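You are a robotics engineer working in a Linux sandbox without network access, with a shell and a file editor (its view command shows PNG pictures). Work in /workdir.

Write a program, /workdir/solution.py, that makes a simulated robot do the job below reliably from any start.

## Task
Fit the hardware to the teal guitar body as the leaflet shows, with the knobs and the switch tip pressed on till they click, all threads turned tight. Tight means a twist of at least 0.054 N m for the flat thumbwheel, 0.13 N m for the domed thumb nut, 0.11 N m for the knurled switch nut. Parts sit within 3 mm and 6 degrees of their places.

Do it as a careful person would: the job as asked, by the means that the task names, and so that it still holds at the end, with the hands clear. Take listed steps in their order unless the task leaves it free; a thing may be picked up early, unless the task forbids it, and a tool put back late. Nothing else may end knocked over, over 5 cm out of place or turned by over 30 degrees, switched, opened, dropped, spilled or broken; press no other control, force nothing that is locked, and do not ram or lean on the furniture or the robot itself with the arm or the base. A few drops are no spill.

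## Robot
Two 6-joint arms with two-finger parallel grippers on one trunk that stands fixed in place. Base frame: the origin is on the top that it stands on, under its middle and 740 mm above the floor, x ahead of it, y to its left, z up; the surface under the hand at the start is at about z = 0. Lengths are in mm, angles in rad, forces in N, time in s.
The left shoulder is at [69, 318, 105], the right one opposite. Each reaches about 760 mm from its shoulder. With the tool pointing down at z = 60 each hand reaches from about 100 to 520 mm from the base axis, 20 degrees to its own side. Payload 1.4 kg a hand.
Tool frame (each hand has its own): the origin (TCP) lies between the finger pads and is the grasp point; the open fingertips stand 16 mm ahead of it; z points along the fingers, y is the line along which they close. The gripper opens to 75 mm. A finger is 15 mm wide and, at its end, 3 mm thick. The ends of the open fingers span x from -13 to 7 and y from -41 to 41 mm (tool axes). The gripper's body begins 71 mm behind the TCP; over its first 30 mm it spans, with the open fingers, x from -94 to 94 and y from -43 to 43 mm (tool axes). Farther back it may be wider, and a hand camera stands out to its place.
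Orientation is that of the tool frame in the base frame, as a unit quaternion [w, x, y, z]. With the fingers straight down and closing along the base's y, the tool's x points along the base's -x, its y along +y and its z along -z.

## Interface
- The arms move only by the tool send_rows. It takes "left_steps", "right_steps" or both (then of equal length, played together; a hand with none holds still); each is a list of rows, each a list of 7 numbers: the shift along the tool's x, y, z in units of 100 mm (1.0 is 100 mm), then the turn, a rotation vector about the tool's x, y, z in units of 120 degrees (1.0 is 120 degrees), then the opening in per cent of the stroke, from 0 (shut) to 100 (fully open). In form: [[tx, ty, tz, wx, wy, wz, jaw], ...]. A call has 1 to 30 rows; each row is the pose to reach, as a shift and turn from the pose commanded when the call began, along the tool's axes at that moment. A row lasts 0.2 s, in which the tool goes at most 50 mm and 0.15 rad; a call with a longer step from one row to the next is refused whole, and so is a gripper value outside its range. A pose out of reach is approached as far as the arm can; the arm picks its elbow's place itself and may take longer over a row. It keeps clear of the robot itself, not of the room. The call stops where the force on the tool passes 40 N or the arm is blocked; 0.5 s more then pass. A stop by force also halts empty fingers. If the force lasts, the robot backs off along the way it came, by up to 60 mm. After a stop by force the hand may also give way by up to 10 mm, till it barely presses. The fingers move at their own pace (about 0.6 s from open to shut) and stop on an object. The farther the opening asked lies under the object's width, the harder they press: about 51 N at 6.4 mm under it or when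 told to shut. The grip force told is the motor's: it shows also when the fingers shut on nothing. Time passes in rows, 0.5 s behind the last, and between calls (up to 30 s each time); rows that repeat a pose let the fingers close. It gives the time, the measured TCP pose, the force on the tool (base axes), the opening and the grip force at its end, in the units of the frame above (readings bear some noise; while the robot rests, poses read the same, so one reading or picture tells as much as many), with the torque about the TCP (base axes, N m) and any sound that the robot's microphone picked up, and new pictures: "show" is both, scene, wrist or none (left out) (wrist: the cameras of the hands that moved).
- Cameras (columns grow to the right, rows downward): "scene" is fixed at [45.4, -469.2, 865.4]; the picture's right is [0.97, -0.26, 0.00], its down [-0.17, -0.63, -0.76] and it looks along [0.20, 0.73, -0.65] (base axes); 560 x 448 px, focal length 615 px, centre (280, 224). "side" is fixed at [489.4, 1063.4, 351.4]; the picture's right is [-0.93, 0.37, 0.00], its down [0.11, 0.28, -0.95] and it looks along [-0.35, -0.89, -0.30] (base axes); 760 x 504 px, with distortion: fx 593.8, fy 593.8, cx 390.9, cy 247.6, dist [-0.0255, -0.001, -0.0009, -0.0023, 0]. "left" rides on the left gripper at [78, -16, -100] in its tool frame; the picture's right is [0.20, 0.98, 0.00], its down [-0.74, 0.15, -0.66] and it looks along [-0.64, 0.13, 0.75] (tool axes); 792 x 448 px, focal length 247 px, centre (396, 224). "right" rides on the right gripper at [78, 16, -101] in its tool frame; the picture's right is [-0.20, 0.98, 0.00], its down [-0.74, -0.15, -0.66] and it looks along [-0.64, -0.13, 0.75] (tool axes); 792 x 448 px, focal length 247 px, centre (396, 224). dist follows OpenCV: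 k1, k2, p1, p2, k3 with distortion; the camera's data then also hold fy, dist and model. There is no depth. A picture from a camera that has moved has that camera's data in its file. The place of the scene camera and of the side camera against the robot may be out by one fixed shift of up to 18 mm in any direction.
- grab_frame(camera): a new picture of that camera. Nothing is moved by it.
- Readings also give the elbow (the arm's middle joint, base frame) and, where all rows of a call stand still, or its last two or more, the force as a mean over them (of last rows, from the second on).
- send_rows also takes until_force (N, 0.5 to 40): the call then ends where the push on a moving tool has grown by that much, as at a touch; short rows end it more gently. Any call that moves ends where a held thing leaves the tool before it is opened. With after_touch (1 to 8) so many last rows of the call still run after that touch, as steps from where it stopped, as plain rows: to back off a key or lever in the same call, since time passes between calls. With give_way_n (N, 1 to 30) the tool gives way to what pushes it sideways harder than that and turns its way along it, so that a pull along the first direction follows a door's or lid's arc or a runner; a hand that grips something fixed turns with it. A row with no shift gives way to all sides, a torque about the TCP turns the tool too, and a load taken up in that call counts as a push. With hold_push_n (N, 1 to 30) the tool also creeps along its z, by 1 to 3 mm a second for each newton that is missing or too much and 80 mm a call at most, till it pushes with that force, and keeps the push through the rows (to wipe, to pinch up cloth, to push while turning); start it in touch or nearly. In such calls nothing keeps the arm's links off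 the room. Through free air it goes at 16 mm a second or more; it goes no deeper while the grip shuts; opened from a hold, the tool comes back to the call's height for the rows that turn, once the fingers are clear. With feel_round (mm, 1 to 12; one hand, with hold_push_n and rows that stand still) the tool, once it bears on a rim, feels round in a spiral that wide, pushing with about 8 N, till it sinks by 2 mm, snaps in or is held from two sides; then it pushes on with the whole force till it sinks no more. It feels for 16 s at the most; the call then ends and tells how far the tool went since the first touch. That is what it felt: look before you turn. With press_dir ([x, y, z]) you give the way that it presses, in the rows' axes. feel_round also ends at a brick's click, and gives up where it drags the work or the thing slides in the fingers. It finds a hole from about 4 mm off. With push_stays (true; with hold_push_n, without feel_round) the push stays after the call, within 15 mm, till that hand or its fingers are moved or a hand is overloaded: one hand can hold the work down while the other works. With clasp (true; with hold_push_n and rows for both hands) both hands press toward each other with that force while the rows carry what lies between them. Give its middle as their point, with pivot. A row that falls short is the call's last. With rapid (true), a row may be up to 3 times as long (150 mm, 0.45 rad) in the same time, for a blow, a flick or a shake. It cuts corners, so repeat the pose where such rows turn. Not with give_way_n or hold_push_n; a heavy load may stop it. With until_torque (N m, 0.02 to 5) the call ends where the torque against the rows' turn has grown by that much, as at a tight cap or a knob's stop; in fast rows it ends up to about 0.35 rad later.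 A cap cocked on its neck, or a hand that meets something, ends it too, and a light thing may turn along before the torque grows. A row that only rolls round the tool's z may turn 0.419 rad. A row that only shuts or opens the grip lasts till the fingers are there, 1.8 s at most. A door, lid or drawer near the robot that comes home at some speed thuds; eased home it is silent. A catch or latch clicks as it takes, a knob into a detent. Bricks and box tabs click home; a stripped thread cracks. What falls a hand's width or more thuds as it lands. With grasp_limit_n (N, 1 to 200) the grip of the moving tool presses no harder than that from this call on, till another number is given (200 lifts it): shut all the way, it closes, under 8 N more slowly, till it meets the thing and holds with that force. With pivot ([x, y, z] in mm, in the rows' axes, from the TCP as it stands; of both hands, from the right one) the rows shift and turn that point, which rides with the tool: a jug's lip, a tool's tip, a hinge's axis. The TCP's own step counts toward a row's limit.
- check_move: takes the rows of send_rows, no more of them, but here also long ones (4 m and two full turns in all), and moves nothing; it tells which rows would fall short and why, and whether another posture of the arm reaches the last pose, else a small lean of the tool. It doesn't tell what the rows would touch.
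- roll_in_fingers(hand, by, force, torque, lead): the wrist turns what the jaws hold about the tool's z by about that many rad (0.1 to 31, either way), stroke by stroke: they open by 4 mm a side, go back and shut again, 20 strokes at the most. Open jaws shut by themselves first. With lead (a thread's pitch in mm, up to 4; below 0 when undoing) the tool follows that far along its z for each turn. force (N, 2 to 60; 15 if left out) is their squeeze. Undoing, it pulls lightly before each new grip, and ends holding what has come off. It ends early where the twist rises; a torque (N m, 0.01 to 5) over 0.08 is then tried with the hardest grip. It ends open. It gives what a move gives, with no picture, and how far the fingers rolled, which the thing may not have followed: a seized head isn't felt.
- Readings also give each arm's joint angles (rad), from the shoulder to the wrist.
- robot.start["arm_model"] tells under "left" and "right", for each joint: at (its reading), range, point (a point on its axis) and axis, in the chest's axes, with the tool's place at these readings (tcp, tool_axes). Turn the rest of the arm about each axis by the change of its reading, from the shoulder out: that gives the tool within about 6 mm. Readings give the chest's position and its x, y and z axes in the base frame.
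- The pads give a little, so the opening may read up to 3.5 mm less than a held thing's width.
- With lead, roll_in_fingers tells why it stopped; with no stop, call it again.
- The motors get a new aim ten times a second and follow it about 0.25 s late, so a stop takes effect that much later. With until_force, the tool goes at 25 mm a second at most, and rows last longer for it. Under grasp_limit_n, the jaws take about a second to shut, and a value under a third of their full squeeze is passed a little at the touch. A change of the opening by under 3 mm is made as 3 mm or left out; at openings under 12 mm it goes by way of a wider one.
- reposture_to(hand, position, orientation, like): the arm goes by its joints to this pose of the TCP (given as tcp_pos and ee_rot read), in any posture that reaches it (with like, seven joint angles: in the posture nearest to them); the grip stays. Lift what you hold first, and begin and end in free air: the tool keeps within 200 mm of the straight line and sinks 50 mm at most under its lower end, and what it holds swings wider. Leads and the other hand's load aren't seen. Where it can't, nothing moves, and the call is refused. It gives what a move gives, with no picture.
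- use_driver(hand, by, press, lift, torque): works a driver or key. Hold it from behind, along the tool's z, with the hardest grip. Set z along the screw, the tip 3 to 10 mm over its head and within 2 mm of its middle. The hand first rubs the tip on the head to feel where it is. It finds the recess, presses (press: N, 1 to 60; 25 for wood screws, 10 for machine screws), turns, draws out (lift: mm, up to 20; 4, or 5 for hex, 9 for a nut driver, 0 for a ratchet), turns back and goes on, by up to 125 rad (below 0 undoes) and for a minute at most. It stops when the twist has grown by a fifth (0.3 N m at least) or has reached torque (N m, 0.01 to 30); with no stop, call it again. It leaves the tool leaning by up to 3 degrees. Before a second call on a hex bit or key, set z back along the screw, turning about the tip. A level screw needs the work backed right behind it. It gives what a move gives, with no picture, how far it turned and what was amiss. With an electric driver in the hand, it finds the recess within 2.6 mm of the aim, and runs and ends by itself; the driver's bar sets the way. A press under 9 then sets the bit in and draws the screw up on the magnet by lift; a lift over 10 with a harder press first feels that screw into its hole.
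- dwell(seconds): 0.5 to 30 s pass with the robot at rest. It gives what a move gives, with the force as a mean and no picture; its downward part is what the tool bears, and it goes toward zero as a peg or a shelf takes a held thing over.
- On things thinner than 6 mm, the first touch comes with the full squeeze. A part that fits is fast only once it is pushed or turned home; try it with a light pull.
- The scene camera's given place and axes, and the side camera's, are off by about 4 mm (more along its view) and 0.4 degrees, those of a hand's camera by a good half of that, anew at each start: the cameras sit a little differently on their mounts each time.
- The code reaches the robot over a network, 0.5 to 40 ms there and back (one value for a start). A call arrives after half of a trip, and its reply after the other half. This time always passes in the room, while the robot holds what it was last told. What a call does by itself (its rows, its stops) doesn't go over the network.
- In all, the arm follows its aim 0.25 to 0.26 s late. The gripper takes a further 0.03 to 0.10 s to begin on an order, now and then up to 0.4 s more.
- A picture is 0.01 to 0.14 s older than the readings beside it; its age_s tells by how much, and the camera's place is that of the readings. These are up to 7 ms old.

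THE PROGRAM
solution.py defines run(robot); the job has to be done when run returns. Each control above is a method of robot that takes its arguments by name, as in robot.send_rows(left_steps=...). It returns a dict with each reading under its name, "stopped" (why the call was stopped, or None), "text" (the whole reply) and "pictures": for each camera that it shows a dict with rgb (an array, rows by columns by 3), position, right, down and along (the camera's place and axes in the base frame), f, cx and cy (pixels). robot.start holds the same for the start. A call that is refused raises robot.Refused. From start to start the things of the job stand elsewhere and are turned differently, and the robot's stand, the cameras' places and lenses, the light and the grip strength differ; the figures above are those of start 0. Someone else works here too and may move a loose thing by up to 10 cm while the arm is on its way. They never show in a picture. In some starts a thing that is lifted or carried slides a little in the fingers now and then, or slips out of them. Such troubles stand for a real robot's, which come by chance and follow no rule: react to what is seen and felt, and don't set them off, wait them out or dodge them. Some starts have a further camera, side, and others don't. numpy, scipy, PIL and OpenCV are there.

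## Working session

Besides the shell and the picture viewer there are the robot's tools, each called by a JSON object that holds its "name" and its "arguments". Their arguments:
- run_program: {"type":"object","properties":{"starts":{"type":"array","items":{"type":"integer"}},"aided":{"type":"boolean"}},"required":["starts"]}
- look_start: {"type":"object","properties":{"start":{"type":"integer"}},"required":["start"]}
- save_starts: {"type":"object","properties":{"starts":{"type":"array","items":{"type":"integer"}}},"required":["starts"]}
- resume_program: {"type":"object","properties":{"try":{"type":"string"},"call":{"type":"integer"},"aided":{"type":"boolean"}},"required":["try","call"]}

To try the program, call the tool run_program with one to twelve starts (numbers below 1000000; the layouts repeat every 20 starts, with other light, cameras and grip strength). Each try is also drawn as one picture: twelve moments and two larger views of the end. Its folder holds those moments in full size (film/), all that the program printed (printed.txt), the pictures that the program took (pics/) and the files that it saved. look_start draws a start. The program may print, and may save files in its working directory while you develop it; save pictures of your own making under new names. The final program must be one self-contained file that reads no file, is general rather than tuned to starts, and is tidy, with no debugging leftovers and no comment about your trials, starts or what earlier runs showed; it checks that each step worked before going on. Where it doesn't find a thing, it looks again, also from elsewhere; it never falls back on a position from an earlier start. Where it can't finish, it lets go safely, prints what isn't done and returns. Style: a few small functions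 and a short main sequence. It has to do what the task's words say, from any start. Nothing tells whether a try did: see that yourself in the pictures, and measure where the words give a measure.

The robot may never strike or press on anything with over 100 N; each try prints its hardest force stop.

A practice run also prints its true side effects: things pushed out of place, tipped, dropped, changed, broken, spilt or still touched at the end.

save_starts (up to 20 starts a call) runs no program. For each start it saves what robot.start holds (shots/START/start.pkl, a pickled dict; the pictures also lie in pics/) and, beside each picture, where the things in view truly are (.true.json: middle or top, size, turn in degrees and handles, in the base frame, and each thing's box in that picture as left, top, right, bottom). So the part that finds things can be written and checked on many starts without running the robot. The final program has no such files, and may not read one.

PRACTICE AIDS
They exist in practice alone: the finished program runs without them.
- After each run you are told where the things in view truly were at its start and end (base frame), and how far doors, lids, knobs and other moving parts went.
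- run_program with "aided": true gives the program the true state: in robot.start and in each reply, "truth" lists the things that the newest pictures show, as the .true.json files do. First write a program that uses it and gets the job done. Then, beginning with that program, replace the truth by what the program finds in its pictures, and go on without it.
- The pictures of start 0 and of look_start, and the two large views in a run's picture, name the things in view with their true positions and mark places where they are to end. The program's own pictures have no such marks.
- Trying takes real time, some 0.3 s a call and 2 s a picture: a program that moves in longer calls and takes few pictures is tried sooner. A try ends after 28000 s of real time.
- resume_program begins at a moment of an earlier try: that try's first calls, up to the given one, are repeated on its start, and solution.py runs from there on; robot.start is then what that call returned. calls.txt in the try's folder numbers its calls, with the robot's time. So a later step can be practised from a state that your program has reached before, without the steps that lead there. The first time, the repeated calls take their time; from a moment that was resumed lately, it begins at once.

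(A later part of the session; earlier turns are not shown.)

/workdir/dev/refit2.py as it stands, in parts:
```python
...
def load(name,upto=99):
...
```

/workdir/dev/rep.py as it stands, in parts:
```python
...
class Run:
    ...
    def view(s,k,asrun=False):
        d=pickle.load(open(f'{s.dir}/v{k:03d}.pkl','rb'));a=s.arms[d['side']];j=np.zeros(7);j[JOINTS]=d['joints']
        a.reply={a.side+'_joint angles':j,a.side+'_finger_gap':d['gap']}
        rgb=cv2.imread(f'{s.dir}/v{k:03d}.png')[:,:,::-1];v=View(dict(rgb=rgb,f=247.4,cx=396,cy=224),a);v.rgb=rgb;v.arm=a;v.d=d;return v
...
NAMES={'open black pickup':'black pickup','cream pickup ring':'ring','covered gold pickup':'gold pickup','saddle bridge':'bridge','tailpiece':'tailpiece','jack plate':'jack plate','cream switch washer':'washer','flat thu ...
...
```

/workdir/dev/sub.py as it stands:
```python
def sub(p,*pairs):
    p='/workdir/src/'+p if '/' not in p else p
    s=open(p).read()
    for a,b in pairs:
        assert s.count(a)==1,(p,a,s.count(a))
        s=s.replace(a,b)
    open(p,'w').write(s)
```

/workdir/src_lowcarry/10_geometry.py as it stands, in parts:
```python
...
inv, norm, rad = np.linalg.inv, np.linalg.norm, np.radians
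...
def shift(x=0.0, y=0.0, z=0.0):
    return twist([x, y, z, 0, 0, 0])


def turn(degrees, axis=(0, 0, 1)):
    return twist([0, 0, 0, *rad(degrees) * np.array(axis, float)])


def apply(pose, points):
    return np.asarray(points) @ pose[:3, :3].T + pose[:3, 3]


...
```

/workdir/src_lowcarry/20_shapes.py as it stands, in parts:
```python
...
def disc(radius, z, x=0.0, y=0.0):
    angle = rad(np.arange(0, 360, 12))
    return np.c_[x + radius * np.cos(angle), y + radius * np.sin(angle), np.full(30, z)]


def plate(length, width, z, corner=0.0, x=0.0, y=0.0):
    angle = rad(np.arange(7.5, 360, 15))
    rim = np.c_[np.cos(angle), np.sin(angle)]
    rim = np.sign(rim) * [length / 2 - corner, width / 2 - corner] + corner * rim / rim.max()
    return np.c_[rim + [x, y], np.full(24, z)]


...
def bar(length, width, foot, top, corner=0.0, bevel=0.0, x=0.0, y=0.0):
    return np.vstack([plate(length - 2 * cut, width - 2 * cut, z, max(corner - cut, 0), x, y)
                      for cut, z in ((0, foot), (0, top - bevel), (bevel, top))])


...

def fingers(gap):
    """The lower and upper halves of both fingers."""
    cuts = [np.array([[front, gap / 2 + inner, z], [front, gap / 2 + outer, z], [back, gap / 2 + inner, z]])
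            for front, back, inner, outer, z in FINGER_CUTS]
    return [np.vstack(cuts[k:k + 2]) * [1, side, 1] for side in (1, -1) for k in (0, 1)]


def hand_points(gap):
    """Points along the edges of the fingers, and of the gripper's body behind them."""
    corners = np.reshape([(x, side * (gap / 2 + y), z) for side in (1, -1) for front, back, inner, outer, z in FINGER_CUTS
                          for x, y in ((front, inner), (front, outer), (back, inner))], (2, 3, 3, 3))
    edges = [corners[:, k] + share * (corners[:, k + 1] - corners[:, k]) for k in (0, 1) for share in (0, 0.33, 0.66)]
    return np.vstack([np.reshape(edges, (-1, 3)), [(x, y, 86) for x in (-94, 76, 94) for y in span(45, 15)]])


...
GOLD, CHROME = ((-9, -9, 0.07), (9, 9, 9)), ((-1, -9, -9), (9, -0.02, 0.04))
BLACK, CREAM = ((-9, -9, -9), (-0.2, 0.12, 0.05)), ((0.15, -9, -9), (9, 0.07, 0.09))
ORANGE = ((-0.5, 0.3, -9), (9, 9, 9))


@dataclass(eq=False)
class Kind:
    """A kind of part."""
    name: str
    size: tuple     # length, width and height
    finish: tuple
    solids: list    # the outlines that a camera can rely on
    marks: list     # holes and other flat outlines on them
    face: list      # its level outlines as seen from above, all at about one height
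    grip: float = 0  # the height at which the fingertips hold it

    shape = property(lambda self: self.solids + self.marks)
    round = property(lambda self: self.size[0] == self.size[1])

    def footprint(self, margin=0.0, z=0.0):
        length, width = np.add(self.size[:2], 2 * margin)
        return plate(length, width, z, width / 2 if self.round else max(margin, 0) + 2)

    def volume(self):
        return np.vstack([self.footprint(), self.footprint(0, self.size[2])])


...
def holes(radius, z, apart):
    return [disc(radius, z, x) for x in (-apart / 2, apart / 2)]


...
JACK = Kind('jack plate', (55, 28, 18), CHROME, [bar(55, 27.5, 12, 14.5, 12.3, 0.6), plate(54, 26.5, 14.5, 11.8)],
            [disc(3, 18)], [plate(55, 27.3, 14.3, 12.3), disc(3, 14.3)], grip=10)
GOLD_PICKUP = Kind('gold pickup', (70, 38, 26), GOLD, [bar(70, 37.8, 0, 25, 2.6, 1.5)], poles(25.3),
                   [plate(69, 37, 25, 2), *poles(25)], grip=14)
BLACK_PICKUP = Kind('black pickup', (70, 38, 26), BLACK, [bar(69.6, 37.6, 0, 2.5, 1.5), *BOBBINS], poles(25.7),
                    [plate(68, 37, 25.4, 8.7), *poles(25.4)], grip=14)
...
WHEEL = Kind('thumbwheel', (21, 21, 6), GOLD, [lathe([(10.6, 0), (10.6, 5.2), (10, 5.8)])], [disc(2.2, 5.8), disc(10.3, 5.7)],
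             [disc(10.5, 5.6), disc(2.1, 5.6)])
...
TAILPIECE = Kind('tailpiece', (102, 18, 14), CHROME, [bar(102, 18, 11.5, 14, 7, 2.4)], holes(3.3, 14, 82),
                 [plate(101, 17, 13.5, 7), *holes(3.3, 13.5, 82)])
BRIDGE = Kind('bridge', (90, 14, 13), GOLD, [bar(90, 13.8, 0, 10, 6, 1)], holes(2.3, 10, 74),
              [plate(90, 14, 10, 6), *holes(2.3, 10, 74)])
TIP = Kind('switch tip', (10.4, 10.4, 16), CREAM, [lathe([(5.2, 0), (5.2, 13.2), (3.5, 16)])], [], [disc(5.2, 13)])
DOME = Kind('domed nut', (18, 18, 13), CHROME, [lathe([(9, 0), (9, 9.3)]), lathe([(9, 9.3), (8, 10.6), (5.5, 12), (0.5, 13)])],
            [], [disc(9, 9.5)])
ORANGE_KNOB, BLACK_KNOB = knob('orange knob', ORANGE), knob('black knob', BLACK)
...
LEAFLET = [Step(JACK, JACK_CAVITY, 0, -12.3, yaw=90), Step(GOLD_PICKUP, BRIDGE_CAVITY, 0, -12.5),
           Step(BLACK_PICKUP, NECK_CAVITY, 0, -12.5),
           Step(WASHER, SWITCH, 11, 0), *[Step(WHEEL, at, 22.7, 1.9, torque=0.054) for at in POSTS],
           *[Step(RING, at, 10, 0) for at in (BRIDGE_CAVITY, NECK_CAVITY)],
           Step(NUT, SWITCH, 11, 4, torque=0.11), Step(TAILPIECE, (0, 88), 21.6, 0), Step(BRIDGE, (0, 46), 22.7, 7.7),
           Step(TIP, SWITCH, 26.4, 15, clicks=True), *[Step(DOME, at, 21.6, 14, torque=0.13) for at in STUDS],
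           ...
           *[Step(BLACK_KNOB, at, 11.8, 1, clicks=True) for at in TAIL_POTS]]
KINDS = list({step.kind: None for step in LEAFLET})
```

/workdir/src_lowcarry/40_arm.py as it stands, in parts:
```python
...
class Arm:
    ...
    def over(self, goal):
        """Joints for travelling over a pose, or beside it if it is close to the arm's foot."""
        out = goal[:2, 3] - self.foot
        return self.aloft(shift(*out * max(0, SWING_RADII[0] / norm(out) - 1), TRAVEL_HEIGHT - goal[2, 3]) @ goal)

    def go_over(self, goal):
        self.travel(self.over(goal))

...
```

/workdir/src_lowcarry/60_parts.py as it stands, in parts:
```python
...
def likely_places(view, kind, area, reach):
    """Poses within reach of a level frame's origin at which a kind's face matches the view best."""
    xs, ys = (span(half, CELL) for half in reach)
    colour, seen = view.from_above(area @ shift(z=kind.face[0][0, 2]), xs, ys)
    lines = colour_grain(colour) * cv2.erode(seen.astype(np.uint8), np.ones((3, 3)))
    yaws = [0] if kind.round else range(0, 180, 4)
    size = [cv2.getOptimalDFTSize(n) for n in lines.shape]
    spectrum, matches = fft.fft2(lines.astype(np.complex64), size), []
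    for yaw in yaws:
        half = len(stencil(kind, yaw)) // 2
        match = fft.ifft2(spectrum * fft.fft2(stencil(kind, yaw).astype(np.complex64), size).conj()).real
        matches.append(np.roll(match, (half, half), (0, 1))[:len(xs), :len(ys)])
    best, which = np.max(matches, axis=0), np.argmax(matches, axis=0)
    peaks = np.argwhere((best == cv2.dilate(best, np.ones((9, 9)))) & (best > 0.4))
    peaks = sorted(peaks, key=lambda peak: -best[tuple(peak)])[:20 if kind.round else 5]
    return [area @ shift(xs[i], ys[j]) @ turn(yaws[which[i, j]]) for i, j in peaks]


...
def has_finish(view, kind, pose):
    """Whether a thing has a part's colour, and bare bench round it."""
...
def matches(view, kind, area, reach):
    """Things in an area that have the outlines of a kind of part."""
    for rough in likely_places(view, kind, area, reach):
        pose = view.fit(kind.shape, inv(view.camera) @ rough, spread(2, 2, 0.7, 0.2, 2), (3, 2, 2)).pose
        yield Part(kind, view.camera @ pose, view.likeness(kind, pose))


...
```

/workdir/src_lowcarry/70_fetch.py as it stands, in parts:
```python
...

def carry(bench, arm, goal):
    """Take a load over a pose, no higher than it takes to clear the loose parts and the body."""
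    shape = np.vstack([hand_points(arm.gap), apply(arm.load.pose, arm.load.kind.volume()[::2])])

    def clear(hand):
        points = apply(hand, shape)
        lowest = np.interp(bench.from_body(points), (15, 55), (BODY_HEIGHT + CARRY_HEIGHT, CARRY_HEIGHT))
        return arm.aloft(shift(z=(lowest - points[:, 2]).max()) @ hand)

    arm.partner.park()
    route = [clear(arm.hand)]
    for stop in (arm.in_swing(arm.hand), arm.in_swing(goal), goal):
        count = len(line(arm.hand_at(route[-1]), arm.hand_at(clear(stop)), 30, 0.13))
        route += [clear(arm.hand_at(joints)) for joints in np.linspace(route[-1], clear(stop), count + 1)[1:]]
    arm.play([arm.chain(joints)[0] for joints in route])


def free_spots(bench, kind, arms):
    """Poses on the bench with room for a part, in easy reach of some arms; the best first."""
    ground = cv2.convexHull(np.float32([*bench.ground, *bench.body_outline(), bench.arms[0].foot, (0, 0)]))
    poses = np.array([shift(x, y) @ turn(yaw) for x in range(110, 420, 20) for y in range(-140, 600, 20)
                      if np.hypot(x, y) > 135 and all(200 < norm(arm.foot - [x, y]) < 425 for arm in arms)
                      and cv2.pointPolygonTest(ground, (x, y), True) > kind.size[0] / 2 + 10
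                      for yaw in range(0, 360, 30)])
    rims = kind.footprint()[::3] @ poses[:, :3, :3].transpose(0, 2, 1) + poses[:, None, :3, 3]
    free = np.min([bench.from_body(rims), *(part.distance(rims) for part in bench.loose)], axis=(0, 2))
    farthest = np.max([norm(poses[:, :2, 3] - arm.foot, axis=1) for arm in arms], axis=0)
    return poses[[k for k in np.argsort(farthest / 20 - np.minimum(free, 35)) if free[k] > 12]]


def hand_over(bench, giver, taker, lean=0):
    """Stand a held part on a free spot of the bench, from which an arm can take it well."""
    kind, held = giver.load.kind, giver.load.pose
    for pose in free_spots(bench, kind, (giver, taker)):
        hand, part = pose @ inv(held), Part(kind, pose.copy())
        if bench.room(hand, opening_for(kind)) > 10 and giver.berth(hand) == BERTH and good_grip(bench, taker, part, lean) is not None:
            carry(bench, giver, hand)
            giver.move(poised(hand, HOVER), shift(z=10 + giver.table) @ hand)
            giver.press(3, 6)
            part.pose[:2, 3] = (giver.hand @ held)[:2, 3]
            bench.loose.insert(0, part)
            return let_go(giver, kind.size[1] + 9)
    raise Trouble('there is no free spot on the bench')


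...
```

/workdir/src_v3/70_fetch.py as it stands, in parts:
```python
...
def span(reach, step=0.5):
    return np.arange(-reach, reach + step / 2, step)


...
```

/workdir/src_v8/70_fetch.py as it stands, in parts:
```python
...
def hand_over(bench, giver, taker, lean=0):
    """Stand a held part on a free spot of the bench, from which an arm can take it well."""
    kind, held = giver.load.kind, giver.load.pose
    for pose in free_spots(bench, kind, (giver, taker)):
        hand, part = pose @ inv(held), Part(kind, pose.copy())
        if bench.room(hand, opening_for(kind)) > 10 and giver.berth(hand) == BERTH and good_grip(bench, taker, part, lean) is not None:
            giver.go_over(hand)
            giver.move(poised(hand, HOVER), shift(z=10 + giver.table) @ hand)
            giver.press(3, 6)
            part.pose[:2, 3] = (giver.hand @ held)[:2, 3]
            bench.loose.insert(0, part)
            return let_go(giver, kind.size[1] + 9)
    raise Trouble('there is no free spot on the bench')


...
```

View /workdir/view/a.jpg

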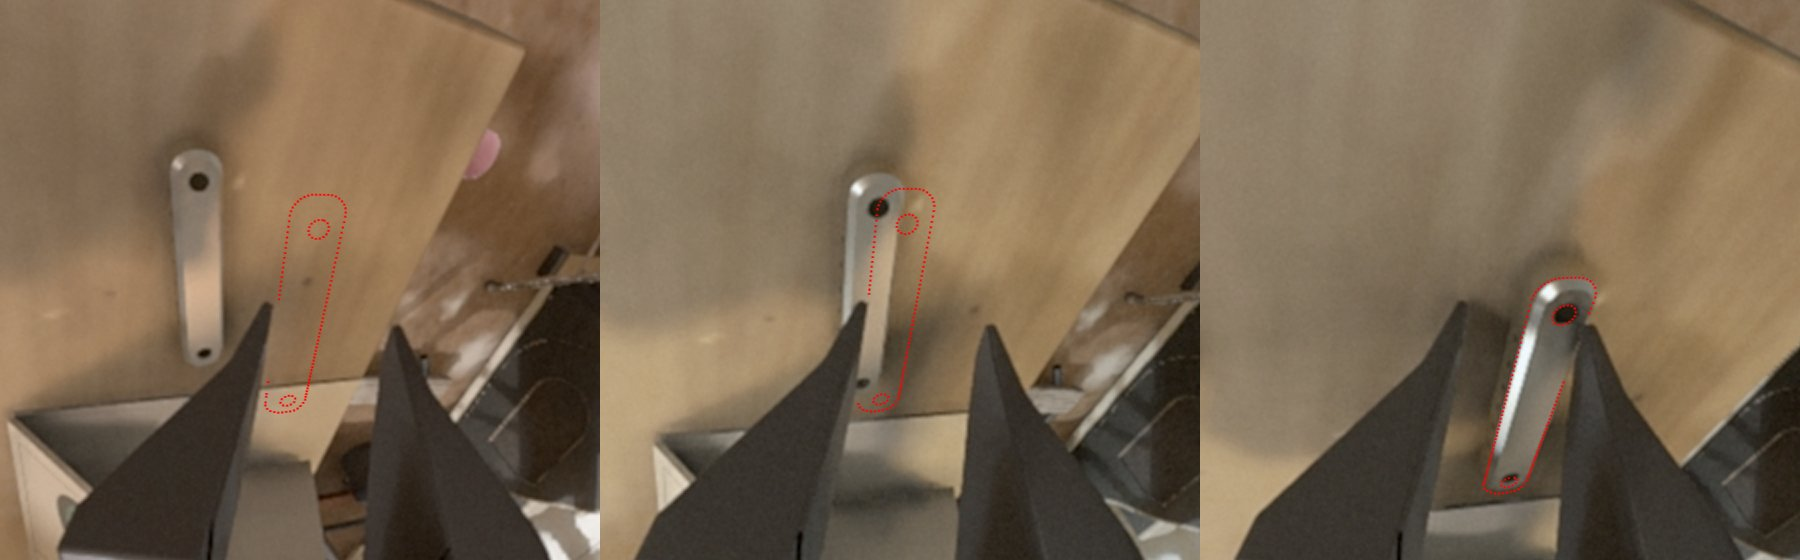

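```bash
cd /workdir; cp src_v8/40_arm.py src_v8/80_fit.py src/; cd dev; python3 - <<'P'
from sub import sub
import re
s=open('/workdir/src/70_fetch.py').read()
a=s.index('def carry(');b=s.index('def free_spots(')
s=s[:a]+s[b:];s=s.replace("            carry(bench, giver, hand)\n","            giver.go_over(hand)\n")
open('/workdir/src/70_fetch.py','w').write(s)

sub('20_shapes.py', ('''[(x, y, 86) for x in (-94, 76, 94) for y in span(45, 15)]])''', '''[(x, y, z) for x, z in GRIPPER_RIBS for y in span(45, 15)]])'''),
('''

def fingers(gap):''', '''GRIPPER_RIBS = [(-94, 86), (0, 86), (38, 86), (76, 86), (94, 86), (0, 125), (44, 125), (44, 170)]


def fingers(gap):'''),
('''ORANGE = ((-0.5, 0.3, -9), (9, 9, 9))
''', '''ORANGE, MIXED = ((-0.5, 0.3, -9), (9, 9, 9)), ((-9, -9, -9), (9, 9, 9))
'''),
('''    grip: float = 0  # the height at which the fingertips hold it
''', '''    grip: float = 0     # the height at which the fingertips hold it
    tipped: float = 0   # how far it has fallen over, with its top toward y
'''),
('''@dataclass(eq=False)
class Step:''', '''def fallen(kind, degrees, solids=None, marks=(), finish=None):
    """The kind of thing that a part is when it has fallen over."""
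    solids = solids or kind.solids
    corners = apply(turn(-degrees, (1, 0, 0)), np.vstack(solids))
    length, width, height = size = tuple(np.ptp(corners, axis=0).round())
    rest = shift(0, -width / 2 - corners[:, 1].min(), -corners[:, 2].min()) @ turn(-degrees, (1, 0, 0))
    solids, marks = ([apply(rest, points) for points in shape] for shape in (solids, marks))
    face = plate(length, width, height / 2 if kind.round and degrees < 180 else height, width / 2 if length == width else 2)
    return Kind(kind.name, size, finish or kind.finish, solids, marks, [face, *marks], height / 2 - 1, degrees)


SADDLED = [*BRIDGE.solids, bar(62, 7, 10, 13)]
STRING_HOLES = [apply(shift(x, -9, 6) @ turn(90, (1, 0, 0)), disc(1.3, 0)) for x in span(26, 10.4)]
FALLEN = [fallen(JACK, 67, [*JACK.solids, bar(40.7, 18.7, 0, 12, 1)], finish=MIXED),
          *[fallen(GOLD_PICKUP, degrees) for degrees in (90, 180)],
          fallen(BLACK_PICKUP, 90, finish=MIXED), fallen(BLACK_PICKUP, 180, finish=GOLD), fallen(WHEEL, 90),
          fallen(TAILPIECE, 90, [bar(102, 18, 0, 14, 7, 2.4)], STRING_HOLES),
          fallen(TAILPIECE, 180, [bar(102, 18, 0, 14, 7, 2.4)], holes(3.3, 0, 82)),
          fallen(BRIDGE, 90, SADDLED), fallen(BRIDGE, 170, SADDLED, holes(2.3, 0, 74)),
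          *[fallen(kind, 90) for kind in (TIP, DOME, ORANGE_KNOB, BLACK_KNOB)], fallen(TIP, 180, marks=[disc(2, 0)]),
          *[fallen(kind, 180, marks=[disc(3.1, 0)]) for kind in (DOME, ORANGE_KNOB, BLACK_KNOB)]]


@dataclass(eq=False)
class Step:'''),
('''KINDS = list({step.kind: None for step in LEAFLET})
''', '''KINDS = list({step.kind: None for step in LEAFLET})


def rests_of(kind):
    """A kind of part, upright and in the other ways in which it can lie."""
    return [other for other in KINDS + FALLEN if other.name == kind.name]
'''))
sub('60_parts.py', ('''[:20 if kind.round else 5]
    return [area @ shift(xs[i], ys[j]) @ turn(yaws[which[i, j]]) for i, j in peaks]''',
'''[:20 if kind.size[0] < 40 else 5]
    return [area @ shift(xs[i], ys[j]) @ turn(yaws[which[i, j]] + flip)
            for i, j in peaks for flip in ((0, 180) if 0 < kind.tipped < 180 else (0,))]'''))
P
python3 build.py; cat > evrest.py <<'E'
# how the rests of a kind score on parts whose true tilt is known
from rep import *
import os,collections
def cases(runs,name,lo,hi,n,near=(120,260)):
    out=[]
    for d in sorted(x for r in runs.split() for x in glob.glob('../runs/'+r+'_*')):
        for f in sorted(glob.glob(d+'/v*.pkl'))[12:]:
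            s=pickle.load(open(f,'rb'));cam=s['hand']@s['mount']
            if s['load'] or s['opening']<70: continue
            for t in s['truth'] or []:
                if NAMES.get(t['name'])==name and lo<=t['tilt']<=hi and abs(t['foot_top_z'][0]-(0 if t['foot_top_z'][0]<20 else 43))<6:
                    if norm(np.array(t['centre'][:2])-s['hand'][:2,3])<90 and near[0]<norm(cam[:3,3]-t['centre'])<near[1]: out.append((d.split('/')[-1],int(os.path.basename(f)[1:-4]),t))
    seen=collections.Counter();pick=[]
    for x in out:
        key=(x[0],round(x[2]['centre'][0]/15),round(x[2]['centre'][1]/15));seen[key]+=1;pick.append((seen[key],len(pick),x))
    return [x for _,_,x in sorted(pick)[:n]]
RUNS={}
def score(run,k,t,kind):
    R=RUNS.setdefault(run,None) or Run(run);RUNS[run]=R;v=R.view(k);level=0 if t['foot_top_z'][0]<20 else 44;out=[]
    for rest in rests_of(kind):
        c=[p for p in matches(v,rest,shift(*v.arm.hand[:2,3],level),(130,130)) if norm(p.place-t['centre'][:2])<32]
        b=max(c,key=lambda p:p.score,default=None);out.append((b,b and has_finish(v,rest,inv(v.camera)@b.pose)))
    return v,out
if __name__=='__main__':
    tiles=[]
    for kind in KINDS:
        if len(rests_of(kind))<2 or sys.argv[2:] and not any(a in kind.name for a in sys.argv[2:]): continue
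        print(kind.name,[(r.tipped,tuple(map(float,r.size))) for r in rests_of(kind)])
        for lo,hi in((0,2),(60,100),(165,180)):
            for run,k,t in cases(sys.argv[1],kind.name,lo,hi,4):
                v,out=score(run,k,t,kind)
                print('   ',t['tilt'],run,k,' '.join('  -  ' if b is None else '%.2f%s'%(b.score,' ' if fin else 'x') for b,fin in out))
E
python3 evrest.py "039 040"
```

```text
jack plate [(0, (55.0, 28.0, 18.0)), (67, (55.0, 22.0, 27.0))]
    0 039_start100 28 0.83  0.17 
    0 039_start100 34 0.82  0.09 
    0 039_start105 27 0.90  0.29 
    0 039_start105 32 0.92    -  
    67 039_start105 36   -     -  
    71 039_start105 491 0.51x 0.62x
    67 039_start112 34   -   0.54x
    67 039_start105 38   -     -  
gold pickup [(0, (70.0, 38.0, 26.0)), (90, (70.0, 25.0, 38.0)), (180, (70.0, 38.0, 25.0))]
    0 039_start100 14 0.91  0.50  0.97 
    0 039_start105 23 0.92    -   0.94 
    0 039_start105 429 0.95  0.48  0.97 
    0 039_start112 17 0.93  0.46x 0.97 
    90 039_start105 209   -   0.84  0.51 
    90 039_start105 210   -   0.88  0.49 
    90 039_start105 211   -   0.96  0.67 
    90 039_start105 212   -   0.95  0.57 
    180 040_start100 74 0.34    -   0.96 
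    180 040_start100 79 0.34    -   0.96 
    180 040_start100 90 0.30  0.50  0.90 
black pickup [(0, (70.0, 38.0, 26.0)), (90, (70.0, 25.0, 38.0)), (180, (70.0, 38.0, 25.0))]
    0 039_start100 23 0.85    -   0.82x
    0 039_start100 56 0.86  0.36  0.72x
    0 039_start105 18 0.86  0.49  0.81x
    0 039_start105 270 0.86  0.48  0.81x
    90 039_start112 218   -   0.83  0.52x
    90 039_start112 744   -   0.67  0.71x
    90 039_start112 219   -   0.67  0.62x
    90 039_start112 745   -   0.52  0.76 
    180 039_start73 104 0.34x 0.64  0.95 
    180 039_start73 189   -   0.69x 0.86 
    180 039_start73 320 0.31x   -   0.96 
    180 040_start112 45 0.33x 0.38  0.93 
thumbwheel [(0, (21.0, 21.0, 6.0)), (90, (21.0, 6.0, 21.0))]
    0 039_start100 29 0.96    -  
    0 039_start100 29 0.96    -  
    0 039_start105 25 0.90x   -  
    0 039_start105 29 0.95    -  
    90 040_start100 62 0.23x 0.65x
    90 040_start100 63 0.42  0.60x
    90 040_start100 64   -   0.70x
    90 040_start100 65   -   0.74x
tailpiece [(0, (102.0, 18.0, 14.0)), (90, (102.0, 14.0, 18.0)), (180, (102.0, 18.0, 14.0))]
    0 039_start73 277 0.40x 0.39x 0.30 
    0 040_start100 86 0.89  0.29  0.71 
    0 040_start105 85 0.95x 0.30x 0.89x
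    0 040_start73 84 0.83  0.33  0.59x
    90 039_start105 423 0.48x 0.78  0.40x
    90 039_start105 473 0.50  0.63  0.52 
    90 039_start105 613 0.39  0.69  0.28 
    90 039_start112 599 0.56  0.71  0.56 
    180 040_start112 85 0.88x 0.29x 0.65x
    180 040_start112 98 0.62x 0.37x 0.81x
    180 040_start112 99 0.88  0.32x 0.44 
    180 040_start112 100 0.93x 0.30x 0.80x
bridge [(0, (90.0, 14.0, 13.0)), (90, (90.0, 13.0, 14.0)), (170, (90.0, 15.0, 15.0))]
    0 039_start105 28 0.97  0.90  0.25x
    0 039_start105 533 0.94  0.88  0.25 
    0 039_start112 600   -     -     -  
    0 039_start73 80 0.22x 0.55x 0.25x
    90 039_start112 661 0.32  0.75x 0.25x
    88 039_start112 744 0.64x 0.76x 0.25x
    90 039_start112 663 0.53  0.79x 0.25x
    88 039_start112 746 0.36  0.80  0.25x
    170 040_start73 88 0.88x 0.74x 0.25x
    170 040_start73 96 0.89x 0.84x 0.25x
    170 040_start73 112 0.89x 0.90x 0.25x
switch tip [(0, (10.4, 10.4, 16.0)), (90, (10.0, 16.0, 10.0)), (180, (10.0, 10.0, 16.0))]
domed nut [(0, (18.0, 18.0, 13.0)), (90, (18.0, 13.0, 18.0)), (180, (18.0, 18.0, 13.0))]
    0 039_start100 26 0.83  0.50  0.42 
    0 039_start100 29 0.90  0.67  0.30 
    0 039_start105 14 0.83  0.65  0.30 
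    0 039_start105 29 0.90  0.69  0.56 
    90 039_start105 654 0.87x 0.69x 0.57x
    90 039_start105 697 0.55  0.48  0.43 
    90 040_start105 116 0.46x 0.56x   -  
    90 039_start105 655 0.88x 0.71x 0.54x
    180 039_start105 627 0.85  0.46  0.81 
orange knob [(0, (23.6, 23.6, 16.0)), (90, (24.0, 15.0, 23.0)), (180, (24.0, 23.0, 15.0))]
    0 039_start100 26 0.93  0.62  0.27x
    0 039_start105 15 0.90  0.77  0.46x
    0 039_start105 23 0.95  0.58  0.54 
    0 039_start105 825 0.91x 0.57x   -  
    90 040_start105 189 0.73  0.47  0.45 
    90 040_start105 191 0.50  0.95  0.54 
    90 040_start105 192 0.52  0.75  0.57 
    90 040_start105 193 0.59  0.93  0.30 
    180 039_start105 835 0.40  0.52  0.96x
    180 039_start105 842 0.76  0.61  0.93 
    180 039_start112 1004 0.32  0.54  0.97x
    180 039_start73 538 0.86  0.55  0.96x
black knob [(0, (23.6, 23.6, 16.0)), (90, (24.0, 15.0, 23.0)), (180, (24.0, 23.0, 15.0))]
    0 039_start100 26 0.91  0.69  0.46 
    0 039_start100 27 0.91  0.77  0.51 
    0 039_start105 25 0.92  0.61  0.45 
    0 039_start105 26 0.95  0.56x 0.57 
    180 040_start100 121   -   0.42x 0.77x
    180 040_start100 122 0.39x 0.63x 0.75x
    180 040_start100 123 0.59x 0.51x 0.80x
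    180 040_start100 125 0.32x 0.49x 0.87x
```

```bash
cd /workdir; wc -l src/*.py; ls; ls dev
```

```text
   94 src/10_geometry.py
  198 src/20_shapes.py
  186 src/30_vision.py
  260 src/40_arm.py
   98 src/50_body.py
   96 src/60_parts.py
  291 src/70_fetch.py
  218 src/80_fit.py
  120 src/90_main.py
 1561 total
dev
pics
runs
shots
solution.py
solution_clean_v1.py
src
src_lowcarry
src_v3
src_v4
src_v5
src_v6
src_v7
src_v8
start0
view
base0.py
body0.pkl
body0.py
build.py
bundle.py
cover.pkl
cover.py
cover2.py
cover3.py
crops.py
crops2.py
dbg.py
det1.pkl
det1.py
det2.pkl
det2.py
det3.py
det4.py
det5.pkl
det5.py
dims.py
e_drop.py
e_drop2.py
e_feel.py
e_grip.py
e_mech.py
e_near.py
e_res.py
e_screw.py
e_servo.py
e_strip.py
e_survey.py
eng.py
evrest.py
exp_fric.py
feat.py
final.py
fing.pkl
finger.py
finger2.py
fingermask.py
fric.py
geo.py
held.py
hv.py
j1.py
j2.py
j3.py
j4.py
kcal.py
kin.py
lf.py
lg.sh
lq.sh
m1.py
m2.py
mask0.npy
mont.py
ov.py
ovb.py
pr.py
reach.py
rect.py
refit.py
refit2.py
rep.py
res.sh
rim0.py
rim1.py
rim2.py
rim3.py
rim4.py
s1.py
sheet.py
sm.sh
sol.py
steps.py
sub.py
sy.py
sy2.py
t1.py
t2.py
t3.py
t4.py
t5.py
t6.py
t6b.py
t7.py
tipped.py
tipsheet.py
tipsheet2.py
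tr.py
vw.py
```

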